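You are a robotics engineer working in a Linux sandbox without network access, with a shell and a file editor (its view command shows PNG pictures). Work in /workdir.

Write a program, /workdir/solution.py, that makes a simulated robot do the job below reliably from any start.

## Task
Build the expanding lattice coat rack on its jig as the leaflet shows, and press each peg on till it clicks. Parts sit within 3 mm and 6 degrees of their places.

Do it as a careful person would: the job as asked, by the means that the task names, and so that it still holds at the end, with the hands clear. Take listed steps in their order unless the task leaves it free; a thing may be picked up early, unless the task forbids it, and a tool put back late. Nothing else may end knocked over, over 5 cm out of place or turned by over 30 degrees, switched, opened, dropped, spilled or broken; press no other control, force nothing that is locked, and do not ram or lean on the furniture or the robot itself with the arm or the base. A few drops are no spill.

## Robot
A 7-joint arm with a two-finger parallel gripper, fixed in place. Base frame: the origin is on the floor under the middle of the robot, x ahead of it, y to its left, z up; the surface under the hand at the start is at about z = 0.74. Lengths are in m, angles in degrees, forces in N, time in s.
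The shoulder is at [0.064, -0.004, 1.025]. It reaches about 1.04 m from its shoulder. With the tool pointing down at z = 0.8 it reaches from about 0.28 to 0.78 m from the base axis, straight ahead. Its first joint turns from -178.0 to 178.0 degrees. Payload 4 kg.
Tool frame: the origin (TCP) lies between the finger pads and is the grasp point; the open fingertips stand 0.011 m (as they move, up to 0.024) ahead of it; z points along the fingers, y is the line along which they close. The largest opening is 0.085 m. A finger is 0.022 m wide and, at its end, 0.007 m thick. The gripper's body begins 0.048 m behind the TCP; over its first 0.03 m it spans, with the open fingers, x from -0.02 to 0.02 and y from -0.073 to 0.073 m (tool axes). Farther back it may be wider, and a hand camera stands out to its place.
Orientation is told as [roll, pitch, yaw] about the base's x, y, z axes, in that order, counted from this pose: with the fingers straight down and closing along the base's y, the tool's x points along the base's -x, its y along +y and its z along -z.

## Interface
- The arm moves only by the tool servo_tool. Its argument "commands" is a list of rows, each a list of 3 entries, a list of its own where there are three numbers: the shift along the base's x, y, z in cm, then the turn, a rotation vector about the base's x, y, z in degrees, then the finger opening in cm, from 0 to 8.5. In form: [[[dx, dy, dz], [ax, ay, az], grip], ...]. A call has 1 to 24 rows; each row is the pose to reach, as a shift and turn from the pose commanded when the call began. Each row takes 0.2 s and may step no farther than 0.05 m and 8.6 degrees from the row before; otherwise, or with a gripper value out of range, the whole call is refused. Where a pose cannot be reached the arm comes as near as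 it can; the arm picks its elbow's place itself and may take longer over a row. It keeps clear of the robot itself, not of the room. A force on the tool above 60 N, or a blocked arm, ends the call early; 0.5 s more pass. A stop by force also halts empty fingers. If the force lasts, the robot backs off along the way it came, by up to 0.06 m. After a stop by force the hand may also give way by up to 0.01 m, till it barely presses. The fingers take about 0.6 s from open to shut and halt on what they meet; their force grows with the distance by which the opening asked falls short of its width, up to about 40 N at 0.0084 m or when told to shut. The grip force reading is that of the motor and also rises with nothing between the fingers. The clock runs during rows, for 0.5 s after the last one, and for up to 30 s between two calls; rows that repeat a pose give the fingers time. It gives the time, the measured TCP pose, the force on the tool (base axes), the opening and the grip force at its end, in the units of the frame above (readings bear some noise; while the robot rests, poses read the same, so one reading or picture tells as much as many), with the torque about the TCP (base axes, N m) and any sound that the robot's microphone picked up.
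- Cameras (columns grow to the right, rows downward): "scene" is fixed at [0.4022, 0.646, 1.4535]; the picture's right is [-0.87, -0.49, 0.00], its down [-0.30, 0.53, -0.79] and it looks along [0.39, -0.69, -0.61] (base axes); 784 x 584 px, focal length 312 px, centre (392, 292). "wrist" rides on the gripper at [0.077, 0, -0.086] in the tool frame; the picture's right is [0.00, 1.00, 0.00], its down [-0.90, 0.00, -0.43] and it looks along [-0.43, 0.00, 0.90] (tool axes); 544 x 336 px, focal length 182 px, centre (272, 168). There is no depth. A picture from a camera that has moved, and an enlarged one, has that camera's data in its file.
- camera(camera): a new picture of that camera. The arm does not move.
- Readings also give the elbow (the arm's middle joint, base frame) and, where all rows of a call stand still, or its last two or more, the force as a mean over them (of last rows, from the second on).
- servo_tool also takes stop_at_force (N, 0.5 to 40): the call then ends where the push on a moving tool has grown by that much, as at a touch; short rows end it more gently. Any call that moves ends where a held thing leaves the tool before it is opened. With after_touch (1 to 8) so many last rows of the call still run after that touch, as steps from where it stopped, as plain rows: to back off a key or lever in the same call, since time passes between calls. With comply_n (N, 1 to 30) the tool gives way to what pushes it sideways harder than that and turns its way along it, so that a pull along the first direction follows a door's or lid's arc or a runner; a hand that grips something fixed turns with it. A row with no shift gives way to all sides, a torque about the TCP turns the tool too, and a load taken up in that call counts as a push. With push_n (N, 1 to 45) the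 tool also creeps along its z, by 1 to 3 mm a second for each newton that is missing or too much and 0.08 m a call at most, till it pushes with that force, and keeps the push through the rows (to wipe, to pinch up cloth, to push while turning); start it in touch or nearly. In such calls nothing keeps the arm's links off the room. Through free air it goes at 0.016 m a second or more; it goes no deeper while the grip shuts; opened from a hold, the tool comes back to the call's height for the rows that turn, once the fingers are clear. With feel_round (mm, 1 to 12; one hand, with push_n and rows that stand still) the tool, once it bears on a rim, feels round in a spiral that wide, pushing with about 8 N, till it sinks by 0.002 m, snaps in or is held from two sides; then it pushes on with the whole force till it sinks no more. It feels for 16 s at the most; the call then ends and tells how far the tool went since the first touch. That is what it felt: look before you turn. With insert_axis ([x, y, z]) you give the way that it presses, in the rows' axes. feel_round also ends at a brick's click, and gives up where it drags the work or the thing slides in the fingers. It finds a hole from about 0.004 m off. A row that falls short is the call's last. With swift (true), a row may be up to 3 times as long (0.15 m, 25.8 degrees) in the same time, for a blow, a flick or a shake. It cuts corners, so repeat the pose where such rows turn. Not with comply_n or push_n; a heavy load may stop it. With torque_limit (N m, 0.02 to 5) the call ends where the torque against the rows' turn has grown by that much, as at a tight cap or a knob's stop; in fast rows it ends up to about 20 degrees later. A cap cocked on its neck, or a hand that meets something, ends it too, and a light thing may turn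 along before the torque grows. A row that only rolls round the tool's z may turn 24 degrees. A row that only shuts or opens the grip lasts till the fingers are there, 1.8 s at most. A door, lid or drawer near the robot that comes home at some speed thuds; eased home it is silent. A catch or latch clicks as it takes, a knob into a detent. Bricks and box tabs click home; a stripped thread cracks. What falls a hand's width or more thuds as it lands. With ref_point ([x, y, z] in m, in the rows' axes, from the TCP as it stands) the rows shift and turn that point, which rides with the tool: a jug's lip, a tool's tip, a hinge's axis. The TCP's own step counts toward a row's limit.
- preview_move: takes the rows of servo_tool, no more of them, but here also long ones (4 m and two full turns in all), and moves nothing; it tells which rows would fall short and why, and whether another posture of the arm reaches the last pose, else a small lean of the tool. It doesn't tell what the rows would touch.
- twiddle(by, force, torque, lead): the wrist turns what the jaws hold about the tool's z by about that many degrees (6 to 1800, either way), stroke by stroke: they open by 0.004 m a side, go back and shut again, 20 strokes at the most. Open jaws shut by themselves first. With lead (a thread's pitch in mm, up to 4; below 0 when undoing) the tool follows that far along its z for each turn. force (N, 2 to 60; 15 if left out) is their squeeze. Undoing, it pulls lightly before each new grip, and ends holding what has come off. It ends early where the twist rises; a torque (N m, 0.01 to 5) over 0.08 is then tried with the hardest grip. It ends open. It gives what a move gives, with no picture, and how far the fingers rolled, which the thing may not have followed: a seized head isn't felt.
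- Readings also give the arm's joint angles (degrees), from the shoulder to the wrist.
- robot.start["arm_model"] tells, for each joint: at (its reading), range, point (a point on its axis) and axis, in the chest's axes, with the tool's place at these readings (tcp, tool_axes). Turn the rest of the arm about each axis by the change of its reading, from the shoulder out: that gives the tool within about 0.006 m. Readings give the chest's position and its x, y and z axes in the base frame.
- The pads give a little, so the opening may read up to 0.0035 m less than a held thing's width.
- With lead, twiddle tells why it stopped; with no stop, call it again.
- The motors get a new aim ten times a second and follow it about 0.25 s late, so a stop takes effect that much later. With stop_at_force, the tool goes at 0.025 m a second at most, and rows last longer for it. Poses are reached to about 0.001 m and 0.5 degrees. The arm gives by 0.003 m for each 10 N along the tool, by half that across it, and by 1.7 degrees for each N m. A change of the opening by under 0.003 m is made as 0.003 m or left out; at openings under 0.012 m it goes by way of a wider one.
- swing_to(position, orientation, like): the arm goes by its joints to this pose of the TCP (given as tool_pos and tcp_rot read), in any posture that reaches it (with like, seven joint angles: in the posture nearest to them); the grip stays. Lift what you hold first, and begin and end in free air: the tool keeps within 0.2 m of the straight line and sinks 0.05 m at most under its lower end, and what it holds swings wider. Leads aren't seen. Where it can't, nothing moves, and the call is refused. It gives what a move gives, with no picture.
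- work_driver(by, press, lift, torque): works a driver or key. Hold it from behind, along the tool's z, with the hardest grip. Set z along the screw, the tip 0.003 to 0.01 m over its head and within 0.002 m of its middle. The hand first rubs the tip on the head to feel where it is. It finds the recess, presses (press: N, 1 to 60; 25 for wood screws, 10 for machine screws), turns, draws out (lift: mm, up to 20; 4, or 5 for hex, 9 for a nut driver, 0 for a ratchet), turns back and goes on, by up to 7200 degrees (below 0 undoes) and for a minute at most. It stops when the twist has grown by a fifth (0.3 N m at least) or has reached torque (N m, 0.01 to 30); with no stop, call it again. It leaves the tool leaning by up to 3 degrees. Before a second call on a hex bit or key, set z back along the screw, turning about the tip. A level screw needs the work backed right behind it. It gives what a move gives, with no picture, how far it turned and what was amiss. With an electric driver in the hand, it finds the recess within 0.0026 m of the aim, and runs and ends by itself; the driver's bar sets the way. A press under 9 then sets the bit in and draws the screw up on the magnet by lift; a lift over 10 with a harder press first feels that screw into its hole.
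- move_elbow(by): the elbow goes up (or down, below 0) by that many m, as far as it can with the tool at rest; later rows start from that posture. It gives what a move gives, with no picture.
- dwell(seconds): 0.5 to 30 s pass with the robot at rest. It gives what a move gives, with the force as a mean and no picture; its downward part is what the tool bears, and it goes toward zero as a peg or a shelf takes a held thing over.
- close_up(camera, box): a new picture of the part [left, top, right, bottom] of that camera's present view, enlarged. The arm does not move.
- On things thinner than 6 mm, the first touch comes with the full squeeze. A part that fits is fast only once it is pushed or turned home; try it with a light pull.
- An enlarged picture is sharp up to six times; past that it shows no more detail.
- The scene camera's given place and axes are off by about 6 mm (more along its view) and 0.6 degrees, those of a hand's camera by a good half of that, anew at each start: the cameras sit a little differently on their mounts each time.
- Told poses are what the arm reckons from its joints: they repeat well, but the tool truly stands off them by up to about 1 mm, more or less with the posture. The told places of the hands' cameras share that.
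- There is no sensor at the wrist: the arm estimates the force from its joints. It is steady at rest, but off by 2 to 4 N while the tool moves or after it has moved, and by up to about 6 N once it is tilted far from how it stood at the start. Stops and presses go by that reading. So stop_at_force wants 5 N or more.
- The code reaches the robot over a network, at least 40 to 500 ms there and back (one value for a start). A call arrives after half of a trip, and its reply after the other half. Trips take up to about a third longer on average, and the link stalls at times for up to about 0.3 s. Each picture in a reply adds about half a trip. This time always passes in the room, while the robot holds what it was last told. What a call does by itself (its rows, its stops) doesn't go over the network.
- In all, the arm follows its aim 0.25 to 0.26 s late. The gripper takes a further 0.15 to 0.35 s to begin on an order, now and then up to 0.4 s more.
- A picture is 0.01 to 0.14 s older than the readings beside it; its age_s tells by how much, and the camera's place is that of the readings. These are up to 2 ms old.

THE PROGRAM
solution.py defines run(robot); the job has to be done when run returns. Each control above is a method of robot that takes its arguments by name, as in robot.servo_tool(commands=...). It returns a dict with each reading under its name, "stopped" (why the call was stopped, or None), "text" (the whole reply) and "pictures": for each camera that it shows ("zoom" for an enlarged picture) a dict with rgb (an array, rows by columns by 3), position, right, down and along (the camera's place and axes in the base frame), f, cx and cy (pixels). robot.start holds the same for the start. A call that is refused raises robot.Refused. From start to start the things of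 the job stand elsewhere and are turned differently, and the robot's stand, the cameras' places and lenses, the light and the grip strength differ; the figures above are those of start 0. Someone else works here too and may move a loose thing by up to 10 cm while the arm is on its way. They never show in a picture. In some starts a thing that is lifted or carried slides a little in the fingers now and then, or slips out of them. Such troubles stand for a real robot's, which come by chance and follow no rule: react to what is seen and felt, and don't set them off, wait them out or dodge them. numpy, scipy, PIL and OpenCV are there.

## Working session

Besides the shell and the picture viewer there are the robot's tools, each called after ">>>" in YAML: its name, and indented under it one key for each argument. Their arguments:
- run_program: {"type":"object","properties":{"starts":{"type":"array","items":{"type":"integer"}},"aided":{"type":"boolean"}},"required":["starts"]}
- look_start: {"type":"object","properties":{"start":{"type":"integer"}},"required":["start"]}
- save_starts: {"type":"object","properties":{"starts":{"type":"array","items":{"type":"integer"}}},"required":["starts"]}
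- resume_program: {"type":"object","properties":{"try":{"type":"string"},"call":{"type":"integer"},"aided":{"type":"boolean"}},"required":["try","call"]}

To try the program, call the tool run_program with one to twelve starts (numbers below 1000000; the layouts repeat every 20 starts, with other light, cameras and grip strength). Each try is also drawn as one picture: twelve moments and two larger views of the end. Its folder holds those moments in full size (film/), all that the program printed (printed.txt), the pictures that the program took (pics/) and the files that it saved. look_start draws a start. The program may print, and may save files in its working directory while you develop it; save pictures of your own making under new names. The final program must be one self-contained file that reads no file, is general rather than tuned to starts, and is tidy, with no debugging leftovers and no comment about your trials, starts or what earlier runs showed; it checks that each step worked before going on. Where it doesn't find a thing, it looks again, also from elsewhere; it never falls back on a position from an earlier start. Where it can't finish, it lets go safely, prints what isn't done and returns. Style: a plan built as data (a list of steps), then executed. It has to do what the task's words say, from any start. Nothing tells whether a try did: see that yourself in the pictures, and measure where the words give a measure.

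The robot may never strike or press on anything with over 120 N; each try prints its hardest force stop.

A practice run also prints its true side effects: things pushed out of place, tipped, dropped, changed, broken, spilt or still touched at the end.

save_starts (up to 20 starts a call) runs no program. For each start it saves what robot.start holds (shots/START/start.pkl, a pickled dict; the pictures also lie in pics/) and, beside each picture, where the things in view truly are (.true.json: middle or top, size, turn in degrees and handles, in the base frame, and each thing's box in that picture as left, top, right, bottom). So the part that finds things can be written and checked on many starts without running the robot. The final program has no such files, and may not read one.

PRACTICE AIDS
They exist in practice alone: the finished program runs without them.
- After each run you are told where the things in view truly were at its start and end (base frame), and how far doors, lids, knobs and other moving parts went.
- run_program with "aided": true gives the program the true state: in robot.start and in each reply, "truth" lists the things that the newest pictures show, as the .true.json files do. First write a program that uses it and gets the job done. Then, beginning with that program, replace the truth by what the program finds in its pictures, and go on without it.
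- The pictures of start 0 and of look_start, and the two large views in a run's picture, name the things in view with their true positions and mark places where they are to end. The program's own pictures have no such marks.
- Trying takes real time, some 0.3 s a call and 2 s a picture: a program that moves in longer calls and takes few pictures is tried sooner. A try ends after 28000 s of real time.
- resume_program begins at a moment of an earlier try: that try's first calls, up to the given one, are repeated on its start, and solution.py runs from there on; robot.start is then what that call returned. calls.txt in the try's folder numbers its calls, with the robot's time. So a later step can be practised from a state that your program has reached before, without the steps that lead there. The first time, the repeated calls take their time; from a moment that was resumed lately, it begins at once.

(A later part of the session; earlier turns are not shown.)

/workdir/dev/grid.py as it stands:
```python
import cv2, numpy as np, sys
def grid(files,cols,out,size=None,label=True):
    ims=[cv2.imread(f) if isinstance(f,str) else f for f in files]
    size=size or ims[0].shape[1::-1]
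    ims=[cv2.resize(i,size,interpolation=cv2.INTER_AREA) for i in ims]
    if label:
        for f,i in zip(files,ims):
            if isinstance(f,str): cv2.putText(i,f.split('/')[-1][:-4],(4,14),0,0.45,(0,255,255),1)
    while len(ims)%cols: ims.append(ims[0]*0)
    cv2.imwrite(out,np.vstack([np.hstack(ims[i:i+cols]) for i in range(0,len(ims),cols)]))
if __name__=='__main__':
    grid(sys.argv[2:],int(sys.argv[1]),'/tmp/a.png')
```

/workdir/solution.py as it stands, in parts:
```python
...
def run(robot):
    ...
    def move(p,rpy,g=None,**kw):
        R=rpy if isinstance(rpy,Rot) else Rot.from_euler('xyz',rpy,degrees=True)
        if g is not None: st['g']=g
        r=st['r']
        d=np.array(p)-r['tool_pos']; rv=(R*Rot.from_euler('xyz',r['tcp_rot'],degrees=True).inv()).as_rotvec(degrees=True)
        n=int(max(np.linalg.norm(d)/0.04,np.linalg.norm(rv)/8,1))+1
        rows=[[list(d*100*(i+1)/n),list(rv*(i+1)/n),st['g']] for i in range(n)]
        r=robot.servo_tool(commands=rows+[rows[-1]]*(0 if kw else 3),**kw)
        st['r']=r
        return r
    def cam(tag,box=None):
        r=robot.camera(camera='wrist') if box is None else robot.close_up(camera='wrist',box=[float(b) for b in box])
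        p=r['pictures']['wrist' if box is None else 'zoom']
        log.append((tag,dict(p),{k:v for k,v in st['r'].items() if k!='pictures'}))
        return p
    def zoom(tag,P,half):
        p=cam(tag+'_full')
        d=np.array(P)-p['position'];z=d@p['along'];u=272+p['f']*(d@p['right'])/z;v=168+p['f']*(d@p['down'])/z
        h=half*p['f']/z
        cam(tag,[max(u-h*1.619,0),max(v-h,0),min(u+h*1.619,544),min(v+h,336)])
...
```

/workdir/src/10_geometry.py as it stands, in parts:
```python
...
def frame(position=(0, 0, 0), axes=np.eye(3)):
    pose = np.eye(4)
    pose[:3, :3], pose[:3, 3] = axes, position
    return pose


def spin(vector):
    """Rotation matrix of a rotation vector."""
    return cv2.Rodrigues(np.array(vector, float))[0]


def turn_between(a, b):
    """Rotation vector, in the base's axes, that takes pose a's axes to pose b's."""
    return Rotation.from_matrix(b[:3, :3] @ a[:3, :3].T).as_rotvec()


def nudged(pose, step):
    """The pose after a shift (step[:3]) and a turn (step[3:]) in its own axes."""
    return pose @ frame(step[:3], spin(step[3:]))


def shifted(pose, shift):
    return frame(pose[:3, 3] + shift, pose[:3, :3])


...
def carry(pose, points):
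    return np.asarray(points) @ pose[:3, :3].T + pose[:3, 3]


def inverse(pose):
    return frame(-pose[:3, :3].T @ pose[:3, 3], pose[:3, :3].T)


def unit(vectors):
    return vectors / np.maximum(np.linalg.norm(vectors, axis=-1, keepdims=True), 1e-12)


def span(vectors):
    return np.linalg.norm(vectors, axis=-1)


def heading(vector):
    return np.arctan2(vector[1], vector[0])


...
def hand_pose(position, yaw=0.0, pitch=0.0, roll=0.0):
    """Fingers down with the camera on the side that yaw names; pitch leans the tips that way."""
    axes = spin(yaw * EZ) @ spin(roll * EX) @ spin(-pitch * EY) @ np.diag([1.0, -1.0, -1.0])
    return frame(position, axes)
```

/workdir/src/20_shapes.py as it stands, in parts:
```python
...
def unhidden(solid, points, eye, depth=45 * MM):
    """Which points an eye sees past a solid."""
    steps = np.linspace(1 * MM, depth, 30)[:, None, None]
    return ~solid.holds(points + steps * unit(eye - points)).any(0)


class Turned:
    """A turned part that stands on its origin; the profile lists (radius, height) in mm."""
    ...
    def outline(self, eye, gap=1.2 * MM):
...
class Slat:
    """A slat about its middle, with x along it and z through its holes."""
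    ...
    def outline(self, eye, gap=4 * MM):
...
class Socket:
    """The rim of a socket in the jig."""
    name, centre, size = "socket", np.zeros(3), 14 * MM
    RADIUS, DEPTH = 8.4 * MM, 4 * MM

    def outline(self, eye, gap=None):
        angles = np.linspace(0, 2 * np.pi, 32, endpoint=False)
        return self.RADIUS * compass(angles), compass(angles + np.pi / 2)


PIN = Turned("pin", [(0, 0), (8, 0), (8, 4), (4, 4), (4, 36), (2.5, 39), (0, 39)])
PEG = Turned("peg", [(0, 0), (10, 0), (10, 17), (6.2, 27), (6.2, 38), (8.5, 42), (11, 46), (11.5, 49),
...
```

View /tmp/a.png

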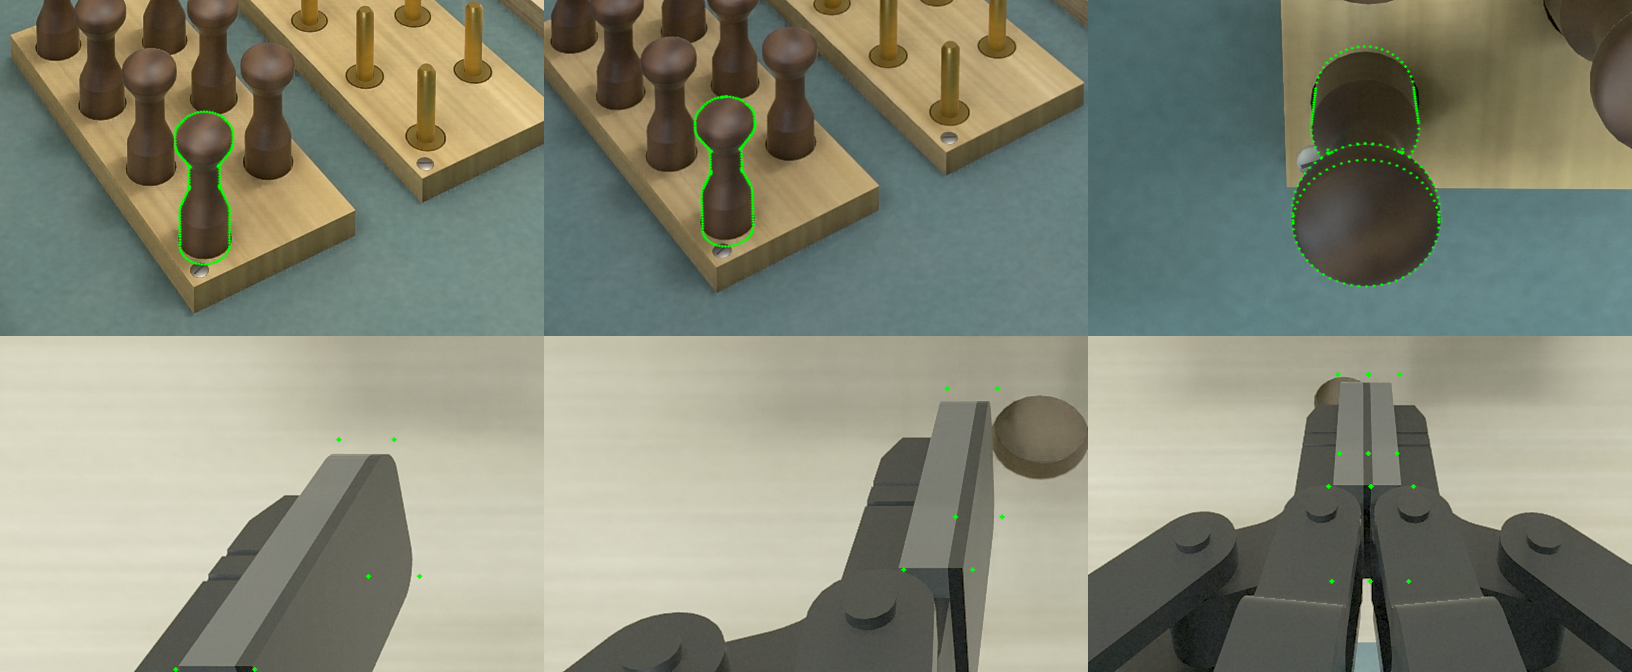

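```bash
cd /workdir
python3 - <<'EOF'
s=open('src/20_shapes.py').read()
a=s.index('PIN = Turned');
s=s[:a]+'''PIN = Turned("pin", [(0, 0), (8, 0), (8, 5), (4, 5), (4, 36.8), (2.6, 39), (0, 39)])
PEG = Turned("peg", [(0, 0), (10, 0), (10, 15.6), (6.1, 25.6), (6.1, 38), (11.5, 46.5), (11.5, 50.4),
                     (9.6, 53), (6.4, 55.5), (3.5, 56.7), (0, 57)])
LONG = Slat("long slat", 224, (-96, 0, 96))
SHORT = Slat("short slat", 128, (-48, 48))
SOCKET = Socket()

# The jig's sockets about its middle: x across it (near to far), y along it (right to left).
STEP = 96 * MM / np.sqrt(2)
LATTICE = {"far left": (1, 1), "far right": (1, -1), "left": (0, 2), "middle": (0, 0),
           "right": (0, -2), "near left": (-1, 1), "near right": (-1, -1)}
SOCKETS = {name: np.array([x, y, 0]) * STEP for name, (x, y) in LATTICE.items()}
JIG_HALF = np.array([100 * MM, 168 * MM])
JIG_THICKNESS = 15 * MM
RAIL_HEIGHT = 10 * MM


# ---------------------------------------------------------------- the hand's shape and reach

MOUNT = frame((0.0766, 0, -0.087), spin(-25.49 * DEG * EY) @ spin(90 * DEG * EZ))
SHOULDER = np.array([0.06, 0.0, 1.025])
WRIST_BACK, WRIST_REACH = 0.3095, 0.720
WIDE_OPEN = 85 * MM
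PAD_HALF = 11 * MM


def tip_ahead(opening):
    """How far the fingertips stand ahead of the tool's origin."""
    link = 57 * MM
    return 23.4 * MM - link + np.sqrt(link ** 2 - (opening / 2 - 6 * MM) ** 2)


def hand_boxes(opening):
    """The fingers, their links and the palm as boxes (low and high corner) in the tool's frame."""
    inner, tip = opening / 2 / MM, tip_ahead(opening) / MM
    finger = np.array([[(-11, inner, tip - 38), (11, inner + 7.5, tip)],
                       [(-8, inner + 7, tip - 38), (8, inner + 15, tip - 8)],
                       [(-15, inner, -100), (15, inner + 35, tip - 33)],
                       [(-20, min(inner, 22), -100), (20, 73, tip - 50)]])
    mirrored = np.sort(finger * [1, -1, 1], axis=1)
    return np.concatenate([finger, mirrored, [[(-38, -38, -140), (38, 38, -66)]]]) * MM


def within_reach(pose):
    return span(carry(pose, -WRIST_BACK * EZ) - SHOULDER) <= WRIST_REACH

'''
s=s.replace("RADIUS, DEPTH = 8.4 * MM, 4 * MM","RADIUS, DEPTH = 8.4 * MM, 5 * MM")
open('src/20_shapes.py','w').write(s)
EOF
cat > src/30_vision.py <<'EOF'

# ---------------------------------------------------------------- pictures and edge fitting

def sample(image, pixels, method=cv2.INTER_LINEAR):
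    """The image's values at a two-dimensional array of pixel positions."""
    grid = (pixels - 0.5).astype(np.float32)
    return cv2.remap(image, grid[..., 0], grid[..., 1], method, borderMode=cv2.BORDER_REPLICATE)


class View:
    """A picture of the wrist camera; fix is how the camera truly sits against its told place."""

    def __init__(self, picture, fix, opening):
        self.rgb = cv2.GaussianBlur(np.asarray(picture["rgb"], np.float32), (0, 0), 0.7)
        axes = np.stack([picture[name] for name in ("right", "down", "along")], 1)
        self.told = frame(picture["position"], Rotation.from_matrix(axes).as_matrix())
        self.hand = self.told @ inverse(MOUNT)
        self.f, self.middle = picture["f"], np.array([picture["cx"], picture["cy"]])
        self.extent = np.array(self.rgb.shape[1::-1])
        self.opening = opening
        self.field = None
        self.place(fix)

    def place(self, fix):
        self.pose = self.told @ fix
        self.eye, self.axes = self.pose[:3, 3], self.pose[:3, :3]

    def depth(self, points):
        return np.maximum((points - self.eye) @ self.axes[:, 2], 1e-3)

    def project(self, points):
        across = (points - self.eye) @ self.axes[:, :2]
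        return self.middle + self.f * across / self.depth(points)[..., None]

    def at_level(self, pixels, z):
        """Where the pixels' rays meet the level z."""
        rays = (pixels - self.middle) / self.f @ self.axes[:, :2].T + self.axes[:, 2]
        return self.eye + rays * ((z - self.eye[2]) / np.minimum(rays[..., 2:], -0.05))

    def frames(self, points, margin=3):
        pixels = self.project(points)
        return ((pixels > margin) & (pixels < self.extent - margin)).all(-1)

    def sees(self, points):
        """Which points lie in the picture and not behind the hand."""
        local, eye = carry(inverse(self.hand), points), carry(inverse(self.hand), self.eye)
        rays = eye - local
        rays[np.abs(rays) < 1e-9] = 1e-9
        free = self.frames(points)
        for low, high in hand_boxes(self.opening):
            a, b = (low - local) / rays, (high - local) / rays
            free &= np.maximum(np.minimum(a, b).max(-1), 0) >= np.maximum(a, b).min(-1)
        return free

    def edge_pixels(self, points, tangents):
        """The edge points' pixels, and the edges' normals in the picture."""
        pixels = self.project(points)
        along = unit(self.project(points + 1e-4 * tangents) - pixels)
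        return pixels, along[..., ::-1] * [1, -1]

    def seek_edges(self, pixels, normals, reach):
        """The distance along each normal to the nearest clear edge, and that edge's contrast."""
        steps = np.arange(-reach - 1.5, reach + 1.51, 0.5)
        line = pixels[:, None] + steps[:, None] * normals[:, None]
        aside = (normals[:, ::-1] * [1, -1])[:, None]
        profile = sum(sample(self.rgb, line + k * aside, cv2.INTER_CUBIC) for k in (-1, 0, 1)) / 3
        change = profile[:, 3:] - profile[:, :-3]
        slope = span(change)
        contrast = span(change / ((profile[:, 3:] + profile[:, :-3]) / 2 + 25))[:, 1:-1]
        before, here, after = slope[:, :-2], slope[:, 1:-1], slope[:, 2:]
        places = steps[1:-4] + 0.75
        merit = (np.sqrt(contrast) * np.exp(-0.5 * (places / reach) ** 2)
                 * ((here >= before) & (here > after)))
        best = np.arange(len(pixels)), merit.argmax(1)
        bend = np.minimum(before[best] - 2 * here[best] + after[best], -1e-6)
        offsets = places[best[1]] + 0.25 * np.clip((before[best] - after[best]) / bend, -1, 1)
        return offsets, contrast[best] * (merit[best] > 0)

    def edge_agreement(self, points, tangents, blur):
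        """From -1 to 1: how far the picture has edges at these points that run as the tangents do."""
        if self.field is None or self.field[0] != blur:
            tones = np.log(self.rgb + 25)
            gx, gy = (cv2.Sobel(tones, -1, k, 1 - k) / 8 for k in (1, 0))
            xx, xy, yy = (cv2.GaussianBlur((a * b).sum(2), (0, 0), blur)
                          for a, b in ((gx, gx), (gx, gy), (gy, gy)))
            self.field = blur, np.dstack([xx - yy, 2 * xy]) / (xx + yy + 0.04 ** 2)[..., None]
        pixels, normals = self.edge_pixels(points, tangents)
        cell = np.clip(pixels.astype(int), 0, self.extent - 1)
        field = self.field[1][cell[..., 1], cell[..., 0]]
        nx, ny = normals[..., 0], normals[..., 1]
        return field[..., 0] * (nx * nx - ny * ny) + field[..., 1] * 2 * nx * ny


Fit = namedtuple("Fit", "pose support")
Part = namedtuple("Part", "shape pose")
CLEAR_EDGE = 0.06


def visible_outline(view, shape, pose, others=(), floor=-np.inf):
    """The edge points of a shape, and their directions, that a view shows (base frame)."""
    points, tangents = shape.outline(carry(inverse(pose), view.eye))
    points, tangents = carry(pose, points), tangents @ pose[:3, :3].T
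    seen = view.sees(points) & (points[:, 2] > floor)
    for other in others:
        back = inverse(other.pose)
        seen &= unhidden(other.shape, carry(back, points), carry(back, view.eye), 70 * MM)
    return points[seen], tangents[seen]


def fit(views, shape, guess, slack, reach=2 * MM, others=(), floor=-np.inf):
    """Draws a shape onto the edges in the views.

    slack tells how far it may stray from the guess along and about its own axes (mm, degrees).
    The support is the share of its visible outline that lies on edges in the end.
    """
    stiffness = 1 / (np.array(slack) * np.repeat([MM, DEG], 3)) ** 2
    pose, support = guess, 0.0
    for distance in np.geomspace(reach, 0.4 * MM, 6):
        rows, offsets, clear, grains = [], [], [], []
        for view in views:
            points, tangents = visible_outline(view, shape, pose, others, floor)
            if len(points) < 6:
                continue
            pixels, normals = view.edge_pixels(points, tangents)
            scale = view.f / view.depth(points).mean()
            offset, contrast = view.seek_edges(pixels, normals, max(2.0, np.ceil(distance * scale)))
            own = carry(inverse(pose), points)
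            moves = [view.project(carry(nudged(pose, step), own)) - pixels for step in 1e-5 * np.eye(6)]
            grain = max(0.8, 0.15 * MM * scale)
            rows.append(np.stack([(move * normals).sum(1) for move in moves], 1) / 1e-5 / grain)
            offsets.append(offset / grain)
            clear.append(contrast > CLEAR_EDGE)
            grains.append(np.full(len(points), max(0.5, 0.4 * distance * scale / grain)))
        if not rows:
            return Fit(guess, 0.0)
        rows, offsets, clear, grains = map(np.concatenate, (rows, offsets, clear, grains))
        strayed = np.r_[pose[:3, 3] - guess[:3, 3], turn_between(guess, pose)].reshape(2, 3)
        strayed = (strayed @ pose[:3, :3]).ravel()
        step = np.zeros(6)
        for _ in range(6):
            weighted = rows.T * clear / (1 + ((offsets - rows @ step) / grains) ** 2)
            step = np.linalg.solve(weighted @ rows + np.diag(stiffness),
                                   weighted @ offsets - stiffness * strayed)
        pose = nudged(pose, step)
        support = np.mean(clear & (np.abs(offsets - rows @ step) < 1.5))
    return Fit(pose, support)


def rate(views, shape, poses, blur=1.5, floor=-np.inf):
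    """A rough measure of how well each of some similar poses of a shape suits the views."""
    total, count = np.zeros(len(poses)), np.full(len(poses), 10.0)
    usual = inverse(poses[len(poses) // 2])
    for view in views:
        points, tangents = shape.outline(carry(usual, view.eye), 2.5 * MM if shape in (PIN, PEG) else 6 * MM)
        turned = poses[:, :3, :3].transpose(0, 2, 1)
        points, tangents = points @ turned + poses[:, None, :3, 3], tangents @ turned
        seen = view.sees(points) & (points[..., 2] > floor)
        total += (view.edge_agreement(points, tangents, blur) * seen).sum(1)
        count += seen.sum(1)
    return total / count


def around(pose, *ranges):
    """A grid of poses about one; each range (limit, step) is in mm or degrees of its own axes."""
    axes = [np.arange(-limit, limit + step / 2, step) for limit, step in (r or (0, 1) for r in ranges)]
    axes += [np.zeros(1)] * (6 - len(axes))
    steps = np.stack(np.meshgrid(*axes, indexing="ij"), -1).reshape(-1, 6)
    poses = np.tile(np.eye(4), (len(steps), 1, 1))
    poses[:, :3, :3] = Rotation.from_rotvec(steps[:, 3:] * DEG).as_matrix()
    poses[:, :3, 3] = steps[:, :3] * MM
    return pose @ poses


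class Plan:
    """A view redrawn from straight above, as if all lay at the level z."""

    def __init__(self, view, z, cell=1 * MM, limit=0.45):
        corners = view.at_level(view.extent * np.array([[0, 0], [0, 1], [1, 0], [1, 1]]), z)[:, :2]
        self.low = np.maximum(corners.min(0), view.eye[:2] - limit)
        high = np.minimum(corners.max(0), view.eye[:2] + limit)
        self.cell, self.z = cell, z
        self.points = self.spot(np.moveaxis(np.indices(((high - self.low) / cell).astype(int)), 0, -1))
        self.rgb = sample(view.rgb, view.project(self.points))
        coarse = view.sees(self.points[::4, ::4]).astype(np.uint8)
        coarse = cv2.erode(coarse, np.ones((3, 3)))
        self.valid = np.kron(coarse, np.ones((4, 4), bool))[:self.rgb.shape[0], :self.rgb.shape[1]] > 0
        tones = np.log(self.rgb + 6)
        self.light = tones[..., 1]
        self.red, self.yellow = tones[..., 0] - tones[..., 1], tones[..., 1] - tones[..., 2]

    def spot(self, index):
        """The place of a (row, column)."""
        flat = self.low + np.asarray(index) * self.cell
        return np.concatenate([flat, np.full_like(flat[..., :1], self.z)], -1)

    def disc(self, outer, inner=-1.0):
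        """A filter that averages over a disc or a ring."""
        half = int(outer / self.cell)
        radius = np.hypot(*np.mgrid[-half:half + 1, -half:half + 1]) * self.cell
        mask = ((radius <= outer) & (radius > inner)).astype(np.float32)
        return mask / mask.sum()

    def peaks(self, score, least, apart, most=40):
        """The places of the score's highest local peaks."""
        size = 2 * int(apart / self.cell) + 1
        tops = np.argwhere((score >= cv2.dilate(score, np.ones((size, size)))) & (score > least) & self.valid)
        return self.spot(tops[np.argsort(-score[tuple(tops.T)])[:most]])

EOF
cat > src/40_finding.py <<'EOF'

# ---------------------------------------------------------------- finding the jig

def find_jig(view, z):
    """The jig's rough pose: seven dark spots in the lattice's pattern. None if they aren't seen."""
    plan = Plan(view, z)
    darker = (cv2.filter2D(plan.light, -1, plan.disc(16 * MM, 11 * MM))
              - cv2.filter2D(plan.light, -1, plan.disc(7 * MM)))
    spots = plan.peaks(darker, 0.25, 15 * MM, most=120)
    if len(spots) < len(SOCKETS):
        return None
    tree, pattern = cKDTree(spots), np.array(list(SOCKETS.values()))
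    best, least = None, 3 * MM
    for a, b in combinations(spots, 2):
        scale = span(b - a) / (4 * STEP)
        if abs(scale - 1) < 0.06:
            yaw = (heading(b - a) % np.pi) - np.pi / 2
            pose = frame((a + b) / 2, spin(yaw * EZ))
            miss = tree.query(carry(pose, pattern * scale))[0].max()
            if miss < least:
                best, least = frame(view.eye + (pose[:3, 3] - view.eye) / scale, pose[:3, :3]), miss
    return best


def calibrate(views, jig, fix):
    """Finds the jig's pose and the camera's true seat together, from the sockets in many views."""
    rim, tangents = SOCKET.outline(None)
    for reach in (5, 3, 2):
        sightings = []
        for view in views:
            view.place(fix)
            for centre in SOCKETS.values():
                points = carry(jig, centre + rim)
                if not view.sees(points).all():
                    continue
                found = fit([view], SOCKET, jig @ frame(centre), (5, 5, 0.01, 0.01, 0.01, 0.01), reach * MM)
                if found.support > 0.8:
                    pixels, normals = view.edge_pixels(carry(found.pose, rim), tangents @ jig[:3, :3].T)
                    offsets, _ = view.seek_edges(pixels, normals, 2)
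                    sightings.append((view, centre + rim, pixels + normals * offsets[:, None], normals))
        if len(sightings) < 2 * len(views):
            return None

        def misses(x, sightings=sightings, jig=jig, fix=fix):
            seat, pose = nudged(fix, x[:6]), nudged(jig, x[6:])
            errors = [seat[:3, 3] / (8 * MM), turn_between(np.eye(4), seat) / DEG]
            for view, points, pixels, normals in sightings:
                view.place(seat)
                errors.append(((view.project(carry(pose, points)) - pixels) * normals).sum(1))
            return np.concatenate(errors)

        solved = least_squares(misses, np.zeros(12), loss="soft_l1", f_scale=0.3, x_scale=1e-3)
        fix, jig = nudged(fix, solved.x[:6]), nudged(jig, solved.x[6:])
    return jig, fix, np.median(np.abs(solved.fun))

EOF
cat > src/50_arm.py <<'EOF'

# ---------------------------------------------------------------- the arm

class Trouble(Exception):
    """A step didn't go as it should."""


class Arm:
    """Moves the hand to poses in the base frame, and takes pictures with its camera."""

    def __init__(self, robot):
        self.robot = robot
        self.opening = WIDE_OPEN
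        self.fix = np.eye(4)
        self.note(robot.start)

    def note(self, reply):
        self.reply = reply
        axes = Rotation.from_euler("xyz", reply["tcp_rot"], degrees=True).as_matrix()
        self.pose = frame(reply["tool_pos"], axes @ np.diag([-1.0, 1.0, -1.0]))
        self.width = reply["width"]
        return reply

    def swing(self, pose, like):
        angles = Rotation.from_matrix(pose[:3, :3] @ np.diag([-1.0, 1.0, -1.0])).as_euler("xyz", degrees=True)
        self.note(self.robot.swing_to(position=pose[:3, 3].tolist(), orientation=angles.tolist(), like=like))

    def send(self, steps, **options):
        """Runs rows, each a shift and a turn from the present pose."""
        rows = [[(step[:3] * 100).tolist(), (step[3:] / DEG).tolist(), float(self.opening * 100)]
                for step in steps]
        return self.note(self.robot.servo_tool(commands=rows, **options))

    def way_to(self, pose):
        return np.r_[pose[:3, 3] - self.pose[:3, 3], turn_between(self.pose, pose)]

    def go(self, pose, pace=40 * MM, rest=1):
        """Goes straight to a pose through free air, at most pace a row."""
        while True:
            way = self.way_to(pose)
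            count = int(np.ceil(max(span(way[:3]) / pace, span(way[3:]) / (7.5 * DEG), 1e-6)))
            last = count <= 24 - rest
            steps = [way * k / count for k in range(1, (count if last else 20) + 1)]
            stopped = self.send(steps + steps[-1:] * (rest if last else 0))["stopped"]
            if stopped:
                raise Trouble(f"the arm was stopped: {stopped}")
            if last:
                return

    def settle(self, pose, point=np.zeros(3), within=0.15 * MM, turn=0.15 * DEG):
        """Goes to a pose and corrects it till a point that rides with the hand is in place."""
        for _ in range(4):
            self.go(pose, pace=20 * MM, rest=2)
            if (span(carry(pose, point) - carry(self.pose, point)) < within
                    and span(self.way_to(pose)[3:]) < turn):
                return

    def feel(self, shift, force=6.0, pace=3 * MM):
        """Moves by a shift till something is touched, and tells whether it was."""
        count = int(np.clip(np.ceil(span(shift) / pace), 1, 24))
        steps = [np.r_[shift * k / count, 0, 0, 0] for k in range(1, count + 1)]
        return bool(self.send(steps, stop_at_force=force)["stopped"])

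    def grip(self, opening):
        self.opening = opening
        self.send([np.zeros(6)] * 2)

    def look(self, points=None):
        """A picture of the wrist camera, enlarged to show just these points if any are given."""
        if points is None:
            return View(self.robot.camera(camera="wrist")["pictures"]["wrist"], self.fix, self.width)
        whole = self.robot.start["pictures"]["wrist"]
        extent = np.array(whole["rgb"].shape[1::-1])
        local = carry(inverse(self.pose @ MOUNT @ self.fix), points)
        pixels = whole["f"] * local[:, :2] / np.maximum(local[:, 2:], 0.02) + [whole["cx"], whole["cy"]]
        pixels = np.clip(pixels, 0, extent)
        half = extent * np.clip((np.ptp(pixels, axis=0) / extent).max(), 1 / 6, 1) / 2
        if half[0] > 0.46 * extent[0]:
            return self.look()
        middle = np.clip((pixels.min(0) + pixels.max(0)) / 2, half, extent - half)
        reply = self.robot.close_up(camera="wrist", box=np.r_[middle - half, middle + half].tolist())
        return View(reply["pictures"]["zoom"], self.fix, self.width)


def bounds(shape, pose, margin=3 * MM):
    """The corners of a box round a shape."""
    if isinstance(shape, Slat):
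        half = np.array([shape.length, shape.WIDTH, shape.THICKNESS]) / 2
    elif isinstance(shape, Turned):
        half = np.array([shape.radii.max(), shape.radii.max(), shape.length / 2])
    else:
        half = np.array([shape.RADIUS, shape.RADIUS, 0])
    return carry(pose, shape.centre + np.array(list(product((-1, 1), repeat=3))) * (half + margin))

EOF
cat > dev/tail.py <<'EOF'

# ---- dev logging (not part of the final program)
import pickle as _pickle, time as _time
_LOG = []
class _Spy:
    def __init__(self, robot):
        self._r = robot; self.start = robot.start; self.Refused = robot.Refused; self.n = 0; self.truth = robot.start.get('truth'); self.t = 0
    def __getattr__(self, name):
        def call(**kw):
            r = getattr(self._r, name)(**kw); self.n += 1
            if r.get('truth'): self.truth = r['truth']
            self.t = r.get('time_s', self.t)
            q = {k: v for k, v in r.items() if k != 'pictures'}
            q['pictures'] = {c: {k: (v if k != 'rgb' else cv2.imencode('.png', np.asarray(v))[1]) for k, v in p.items()} for c, p in r['pictures'].items()}
            _LOG.append((self.n, name, kw, q))
            extra = [l for l in r['text'].split('\n') if any(w in l for w in ('sound', 'heard', 'left the', 'short', 'blocked', 'above 60'))]
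            if extra: print(f'   [{self.n}] !!', ' | '.join(extra)[:200])
            return r
        return call
_SPY = None
def dbg(*a):
    np.set_printoptions(precision=2, suppress=True, linewidth=200)
    print(f'[{_SPY.n} {_SPY.t:.0f}s]', *[round(float(x), 2) if isinstance(x, (float, np.floating)) else x for x in a])
def show(pose):
    return np.r_[pose[:3, 3] * 1000, Rotation.from_matrix(pose[:3, :3]).as_euler('xyz', degrees=True)]
_run = run
def run(robot):
    global _SPY
    _SPY = _Spy(robot)
    try:
        _run(_SPY)
    finally:
        _pickle.dump((robot.start, _LOG), open('log.pkl', 'wb'))
EOF
cat > dev/build.py <<'EOF'
"""build.py final | dev [extra.py ...]"""
import glob, sys, re
src=''.join(open(f).read() for f in sorted(glob.glob('/workdir/src/*.py')))
if sys.argv[1]=='final':
    src=re.sub(r'^ *dbg\(.*\n','',src,flags=re.M).rstrip()+'\n'
else:
    src+=''.join(open(f).read() for f in sys.argv[2:])+open('/workdir/dev/tail.py').read()
compile(src,'solution.py','exec')
open('/workdir/solution.py','w').write(src)
EOF
cat > dev/exp1.py <<'EOF'
def setup(robot):
    arm = Arm(robot)
    arm.swing(hand_pose((0.52, 0, 1.0)), [0, 25, 0, 90, 0, 65, 0])
    arm.go(hand_pose((0.52, 0, 1.0), pitch=25 * DEG), rest=2)
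    jig = find_jig(arm.look(), 0.755); dbg('jig', show(jig))
    views = []
    for x, y, z, yaw, pitch, roll in [(0,0,.14,0,0,0),(0,0,.1,-45,0,0),(0,0,.1,-90,0,0),(0,0,.11,0,0,-20),(0,0,.11,0,20,0),(0,0,.11,0,0,20),(0,0,.1,90,0,0),(0,0,.1,45,0,0),(-.04,0,.1,0,-12,0)]:
        arm.go(hand_pose(jig[:3, 3] + (x, y, z), yaw * DEG, pitch * DEG, roll * DEG), rest=3)
        views.append(arm.look())
    t=_time.time()
    jig, arm.fix, err = calibrate(views, jig, arm.fix); dbg('jig', show(jig), 'fix', show(arm.fix), err, _time.time()-t)
    return arm, jig

def run(robot):
    arm, jig = setup(robot)
    for x, y in [(0.52, 0.28), (0.4, 0.0), (0.52, -0.28), (0.62,-0.33)]:
        arm.go(hand_pose((x, y, 0.96), pitch=25 * DEG), rest=2)
        arm.look(); robot.close_up(camera='wrist', box=[112, 0, 432, 198])
    P = [(0.734,.237),(.711,.193),(.688,.237),(.665,.193),(.642,.237),(.619,.193),(.596,.237)]
    arm.opening = 22 * MM
    for (x, y), name in zip(P, SOCKETS):
        pin = frame((x, y, 0.747))
        arm.go(hand_pose((x - .015, y, 0.85)), rest=2)
        v = arm.look(bounds(PIN, pin, 8 * MM))
        poses = around(pin, (4, 1), (4, 1)); sc = rate([v], PIN, poses, floor=.7515)
        f = fit([v], PIN, poses[sc.argmax()], (3, 3, .3, .01, .01, .01), floor=.7515); dbg('pin', show(f.pose), f.support, sc.max())
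        pin = f.pose
        g = hand_pose(pin[:3, 3] + (22 * MM + tip_ahead(8 * MM)) * EZ)
        arm.go(shifted(g, 25 * MM * EZ)); arm.settle(g, within=.3 * MM, turn=.3*DEG)
        arm.grip(0); dbg('grip', arm.width * 1000, arm.reply['gripper_force'], show(arm.pose))
        held = inverse(arm.pose) @ pin
        arm.go(shifted(g, 12 * MM * EZ), pace=4 * MM); arm.go(shifted(g, 55 * MM * EZ))
        sock = jig @ frame(SOCKETS[name])
        tgt = lambda h: frame(sock[:3, 3] + h * EZ) @ inverse(held)
        arm.go(tgt(48 * MM), pace=30 * MM); arm.go(tgt(12 * MM), pace=15 * MM, rest=2)
        v = arm.look(np.vstack([bounds(PIN, arm.pose @ held), bounds(SOCKET, sock)]))
        f = fit([v], PIN, v.hand @ held, (2, 2, .2, .5, .5, .01)); f2 = fit([v], PIN, v.hand @ held, (3, 3, 3, 5, 5, .01))
        s = fit([v], SOCKET, sock, (2, 2, .01, .01, .01, .01), others=[Part(PIN, f.pose)])
        dbg('inhand', show(inverse(v.hand @ held) @ f.pose), f.support, 'free', show(inverse(v.hand @ held) @ f2.pose), f2.support, 'sock', show(inverse(sock) @ s.pose)[:2], s.support)
        held = inverse(v.hand) @ f.pose; sock = s.pose
        n=_SPY.n
        arm.settle(tgt(1.2 * MM), held[:3, 3]); dbg('over', show(inverse(sock) @ arm.pose @ held), _SPY.n-n)
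        t = arm.feel(-9 * MM * EZ, 6, 1.5*MM); dbg('down', t, show(inverse(sock) @ arm.pose @ held), arm.reply['force'])
        if (inverse(sock) @ arm.pose @ held)[2, 3] > -3.5 * MM:
            r = arm.send([np.zeros(6)] * 3, push_n=8, feel_round=2); dbg('feel', show(inverse(sock) @ arm.pose @ held), r['text'].split('\n')[-1])
        arm.grip(22 * MM)
        arm.go(shifted(arm.pose, 50 * MM * EZ), pace=15 * MM, rest=2)
        seat = shifted(sock, -5 * MM * EZ)
        v = arm.look(bounds(PIN, seat, 5 * MM)); f = fit([v], PIN, seat, (1, 1, 1, 3, 3, .01), floor=sock[2, 3] - .5 * MM)
        dbg('seated', show(inverse(seat) @ f.pose), f.support)
    arm.go(hand_pose((0.6, 0, 0.9))); arm.look()
EOF
python3 dev/build.py dev dev/exp1.py
```

```text
(no output)
```

>>> run_program:
  starts: [0]
  aided: true

```text
start 0: the program crashed; ended at 227 s after 132 calls; force stops 0; side effects: none; picture: runs/007_start0/film.png
truly, at the start (base frame, m): pivot pin middle [0.596, 0.237, 0.766], turned -90.0 degrees; pivot pin middle [0.642, 0.237, 0.766], turned -90.0 degrees; pivot pin middle [0.688, 0.237, 0.766], turned -90.0 degrees; pivot pin middle [0.734, 0.237, 0.766], turned -90.0 degrees; pivot pin middle [0.619, 0.193, 0.766], turned -90.0 degrees; pivot pin middle [0.665, 0.193, 0.766], turned -90.0 degrees; pivot pin middle [0.711, 0.193, 0.766], turned -90.0 degrees; short slat middle [0.774, -0.416, 0.755], turned 12.0 degrees; long slat middle [0.686, -0.316, 0.755], turned 3.0 degrees; short slat middle [0.611, -0.469, 0.745], turned 6.0 degrees; short slat middle [0.767, -0.362, 0.755], turned 0.0 degrees; long slat middle [0.718, -0.233, 0.755], turned 2.0 degrees; short slat middle [0.593, -0.391, 0.755], turned -1.0 degrees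; coat peg middle [0.596, 0.347, 0.775], turned 0.0 degrees; coat peg middle [0.642, 0.347, 0.775], turned 0.0 degrees; coat peg middle [0.688, 0.347, 0.775], turned 0.0 degrees
truly, at the end (base frame, m): pivot pin middle [0.596, 0.237, 0.766], turned -90.0 degrees; pivot pin middle [0.645, 0.168, 0.753], turned -58.0 degrees; pivot pin middle [0.65, 0.111, 0.769], turned -83.0 degrees; pivot pin middle [0.698, 0.045, 0.759], turned -91.0 degrees; pivot pin middle [0.619, 0.193, 0.766], turned -90.0 degrees; pivot pin middle [0.65, -0.025, 0.769], turned -87.0 degrees; pivot pin middle [0.718, -0.093, 0.769], turned -90.0 degrees; short slat middle [0.774, -0.416, 0.755], turned 12.0 degrees; long slat middle [0.686, -0.316, 0.755], turned 3.0 degrees; short slat middle [0.611, -0.469, 0.745], turned 6.0 degrees; short slat middle [0.767, -0.362, 0.755], turned 0.0 degrees; long slat middle [0.718, -0.233, 0.755], turned 2.0 degrees; short slat middle [0.593, -0.391, 0.755], turned -1.0 degrees; coat peg middle [0.596, 0.347, 0.775], turned 0.0 degrees; coat peg middle [0.642, 0.347, 0.775], turned 0.0 degrees; coat peg middle [0.688, 0.347, 0.775], turned 0.0 degrees
.98 -1.1  -0.01] 0.75 sock [ 0.37 -0.21] 0.95
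[72 115s] over [-0.37 -0.31  1.33 -0.6   0.15 -0.01] 4
[73 117s] down True [-0.27 -0.41 -0.97 -0.6   0.15 -0.01] [-0.3, 1.5, -0.2]
[74 120s] feel [-3.19 -0.14 -6.18  0.    0.05  0.09] stopped in row 3: it sank and bears again, or is held from two sides; the commanded pose is now the measured one
[77 123s] seated [ 0.31 -0.16  0.72 -0.01  0.5  -0.  ] 0.92
[79 126s] pin [688.21 236.78 746.99   0.     0.     0.  ] 0.92 0.61
[85 134s] grip 8.0 40.0 [688.2 236.5 792.5 179.8   0.1   0.1]
[90 140s] inhand [-1.32 -0.37 -0.11 -1.06  0.64 -0.01] 0.79 free [-2.08 -0.38 -1.64 -1.04  0.1  -0.01] 0.75 sock [-0.05  0.27] 1.0
[94 145s] over [-0.1  -0.1   1.43 -0.   -0.05 -0.01] 4
[95 147s] down True [-0.5   0.1  -1.47 -0.   -0.05 -0.01] [2.5, 0.1, -1.7]
[96 164s] feel [-0.56 -0.22 -6.47  0.1   0.15 -0.11] chest axes: [[1.0, 0.0, 0.0002], [0.0, 1.0, 0.0], [-0.0002, 0.0, 1.0]]
[99 168s] seated [ 0.55 -0.6  -0.02  0.01  0.48 -0.  ] 0.92
[101 169s] pin [665.11 192.7  747.14   0.     0.     0.  ] 0.93 0.64
[107 177s] grip 8.0 39.3 [665.4 193.4 792.3 179.9   0.4   0.4]
[112 184s] inhand [-1.13  0.54 -0.1   0.79  0.68  0.01] 0.65 free [-2.87  0.58 -3.79  0.32 -1.75 -0.01] 0.61 sock [-0.04 -0.09] 1.0
[116 189s] over [-0.54 -0.04  0.88 -0.04  0.49  0.09] 4
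[117 191s] down True [-1.15  0.06 -2.02 -0.04  0.49  0.09] [0.1, 0.7, -1.1]
[118 208s] feel [-0.67 -0.52 -6.63  0.36 -0.11  0.29] chest axes: [[1.0, 0.0, 0.0001], [0.0, 1.0, 0.0], [-0.0001, 0.0, 1.0]]
[121 212s] seated [ 0.3  -0.29  0.53 -0.04  0.55 -0.  ] 0.91
[123 214s] pin [642.26 236.67 747.04   0.     0.     0.  ] 0.92 0.62
[129 222s] grip 8.0 39.9 [642.7 236.2 792.2 179.8   0.1  -0.2]
   [132] !! stopped in row 6: the held thing left the tool; the commanded pose is now the measured one
Traceback (most recent call last):
  File "solution.py", line 670, in run
    _run(_SPY)
    ~~~~^^^^^^
  File "solution.py", line 623, in run
    arm.go(tgt(48 * MM), pace=30 * MM); arm.go(tgt(12 * MM), pace=15 * MM, rest=2)
    ~~~~~~^^^^^^^^^^^^^^^^^^^^^^^^^^^^
  File "solution.py", line 540, in go
    raise Trouble(f"the arm was stopped: {stopped}")
<run_path>.Trouble: the arm was stopped: stopped in row 6: the held thing left the tool; the commanded pose is now the measured one
```

```bash
cd /workdir && head -20 runs/007_start0/printed.txt; cat > dev/lg.py <<'EOF'
import pickle, numpy as np, cv2, sys, glob
sys.path.insert(0,'/workdir/dev')
from grid import grid
def load(run):
    d=glob.glob(f'/workdir/runs/*{run}*')[-1]
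    start,L=pickle.load(open(d+'/log.pkl','rb'))
    return start,L
def pic(q):
    p=dict(list(q['pictures'].values())[0]);p['rgb']=cv2.imdecode(p['rgb'],1);return p
def sheet(run,ns,cols=3,size=(544,336),gamma=.8):
    start,L=load(run);ims=[]
    for n,name,kw,q in L:
        if n in ns and q['pictures']:
            im=(255*(pic(q)['rgb'][:,:,::-1]/255.)**gamma).astype('u1').copy();cv2.putText(im,str(n),(4,20),0,.7,(0,255,255),2);ims.append(im)
    grid(ims,cols,'/tmp/a.png',size=size)
def calls(run,a,b):
    start,L=load(run)
    for n,name,kw,q in L:
        if a<=n<=b:
            if 'tool_pos' in q: print(n,name,len(kw.get('commands',[])),{k:v for k,v in kw.items() if k!='commands'},np.round(np.array(kw['commands'][-1][0])*10,1) if 'commands' in kw else '',q['tool_pos'],q['tcp_rot'],q['force'],q['width'],q['gripper_force'],(q['stopped'] or '')[:60],q.get('sound',''))
            else: print(n,name)
if __name__=='__main__':
    if sys.argv[1]=='calls': calls(sys.argv[2],int(sys.argv[3]),int(sys.argv[4]))
    elif sys.argv[1]=='range': sheet(sys.argv[2],range(int(sys.argv[3]),int(sys.argv[4])+1),*([4,(408,252)] if len(sys.argv)>5 else []))
    else: sheet(sys.argv[2],[int(a) for a in sys.argv[3:]])
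EOF
python3 dev/lg.py calls 007_ 41 56;  python3 dev/lg.py calls 007_ 129 132; python3 dev/lg.py range 007_ 34 112
```

```text
[3 9s] jig [649.63 -26.76 758.22   0.     0.     0.21]
[21 35s] jig [650.53 -25.26 755.76   0.04  -0.01   0.01] fix [-0.32 -0.94  0.84 -0.03 -0.18  0.13] 0.14 0.84
[35 51s] pin [734.39 236.77 747.04   0.     0.     0.  ] 0.91 0.59
[41 59s] grip 8.0 39.8 [734.5 237.  791.7 179.8   0.3   0.1]
[46 66s] inhand [-1.35  0.09 -0.18  0.93  0.56  0.  ] 0.7 free [-3.18  0.13 -3.96  0.93 -1.51 -0.01] 0.71 sock [ 0.32 -0.21] 1.0
[50 71s] over [ 0.28  0.17  1.54 -0.21 -0.13 -0.01] 4
[51 72s] down True [ 0.38  0.37 -0.76 -0.21 -0.13 -0.01] [1.0, 2.4, 1.3]
[52 90s] feel [ 1.07  0.46 -2.36 -0.21 -0.72  1.39] chest axes: [[1.0, 0.0, 0.0002], [0.0, 1.0, 0.0], [-0.0002, 0.0, 1.0]]
[55 93s] seated [ 0.6   0.09  2.05 -1.49  4.11 -0.04] 0.41
[57 95s] pin [711.31 192.71 747.11   0.     0.     0.  ] 0.9 0.64
[63 103s] grip 8.0 39.8 [711.3 193.2 792.2 179.8   0.4   0.1]
[68 110s] inhand [-1.4   0.34 -0.17  0.94  0.54  0.  ] 0.66 free [-2.81  0.38 -3.13  0.98 -1.1  -0.01] 0.75 sock [ 0.37 -0.21] 0.95
[72 115s] over [-0.37 -0.31  1.33 -0.6   0.15 -0.01] 4
[73 117s] down True [-0.27 -0.41 -0.97 -0.6   0.15 -0.01] [-0.3, 1.5, -0.2]
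[74 120s] feel [-3.19 -0.14 -6.18  0.    0.05  0.09] stopped in row 3: it sank and bears again, or is held from two sides; the commanded pose is now the measured one
[77 123s] seated [ 0.31 -0.16  0.72 -0.01  0.5  -0.  ] 0.92
[79 126s] pin [688.21 236.78 746.99   0.     0.     0.  ] 0.92 0.61
[85 134s] grip 8.0 40.0 [688.2 236.5 792.5 179.8   0.1   0.1]
[90 140s] inhand [-1.32 -0.37 -0.11 -1.06  0.64 -0.01] 0.79 free [-2.08 -0.38 -1.64 -1.04  0.1  -0.01] 0.75 sock [-0.05  0.27] 1.0
[94 145s] over [-0.1  -0.1   1.43 -0.   -0.05 -0.01] 4
41 servo_tool 2 {} [0. 0. 0.] [0.7345, 0.237, 0.7917] [0.2, -0.3, -179.9] [2.2, 1.1, -1.9] 0.008 39.8  
42 servo_tool 5 {} [-0.1 -0.2 12.7] [0.734, 0.2362, 0.8051] [-0.1, 0.2, 179.6] [1.0, 0.0, -1.5] 0.008 39.8  
43 servo_tool 3 {} [ 0.4  0.6 42.3] [0.7343, 0.2368, 0.8469] [-0.3, -0.2, -179.9] [0.8, 1.1, -1.7] 0.008 39.8  
44 servo_tool 8 {} [ -15.8 -193.9    1.6] [0.7189, 0.0426, 0.8487] [0.2, -0.3, -179.9] [0.9, 1.0, -1.5] 0.008 39.6  
45 servo_tool 5 {} [ -0.4   0.3 -36.2] [0.7182, 0.0431, 0.813] [0.2, -0.3, -179.9] [1.5, -1.2, -1.4] 0.008 39.8  
46 close_up
47 servo_tool 3 {} [  1.5   0.2 -11.1] [0.7199, 0.0438, 0.8015] [1.3, 0.3, -179.9] [0.2, 0.8, -1.4] 0.008 39.7  
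48 servo_tool 3 {} [-0.2 -0.5  0.4] [0.7199, 0.0438, 0.8015] [1.3, 0.3, -179.9] [0.2, 0.8, -1.5] 0.008 39.8  
49 servo_tool 3 {} [-0.2 -0.5  0.4] [0.7196, 0.0421, 0.802] [0.9, 0.1, -179.9] [1.1, 0.1, -1.7] 0.008 40.1  
50 servo_tool 3 {} [ 0.1  1.2 -0.1] [0.7199, 0.0436, 0.8022] [1.3, 0.4, -179.9] [2.4, 0.1, -1.3] 0.008 39.4  
51 servo_tool 7 {'stop_at_force': 6} [-0. -0. -9.] [0.72, 0.0438, 0.7999] [1.3, 0.4, -179.9] [1.0, 2.4, 1.3] 0.008 39.7 stopped in row 5: the force on the tool changed by as much a 
52 servo_tool 3 {'push_n': 8, 'feel_round': 2} [0. 0. 0.] [0.7202, 0.0439, 0.7983] [1.3, 1.0, -178.5] [2.7, 1.3, 5.8] 0.008 40.0  
53 servo_tool 2 {} [0. 0. 0.] [0.7201, 0.0435, 0.7983] [1.3, 1.0, -178.5] [2.4, 2.0, -0.9] 0.0223 0.0  
54 servo_tool 6 {} [ 0.  0. 50.] [0.7177, 0.0444, 0.8424] [1.1, 0.3, -179.5] [0.8, 2.0, -1.8] 0.0223 0.0  
55 close_up
56 servo_tool 6 {} [-21.7 148.6   7.6] [0.6961, 0.193, 0.8495] [0.0, 0.1, -179.9] [1.0, 0.7, -2.2] 0.0223 0.1  
129 servo_tool 2 {} [0. 0. 0.] [0.6427, 0.2362, 0.7922] [0.2, -0.1, 179.8] [0.8, 0.3, 0.5] 0.008 39.9  
130 servo_tool 5 {} [-0.4  0.5 12.2] [0.6427, 0.237, 0.8047] [0.1, 0.0, 179.8] [1.6, 1.2, -1.0] 0.008 39.7  
131 servo_tool 3 {} [-0.4 -0.3 42.7] [0.6411, 0.2367, 0.8476] [-0.3, 0.1, -179.8] [2.5, 1.1, -0.4] 0.008 39.9  
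132 servo_tool 15 {} [   9.9 -398.2    1.2] [0.6448, 0.0873, 0.8481] [-0.1, -0.3, -179.9] [2.0, 1.5, -0.2] 0.0 32.1 stopped in row 6: the held thing left the tool; the commande 
```

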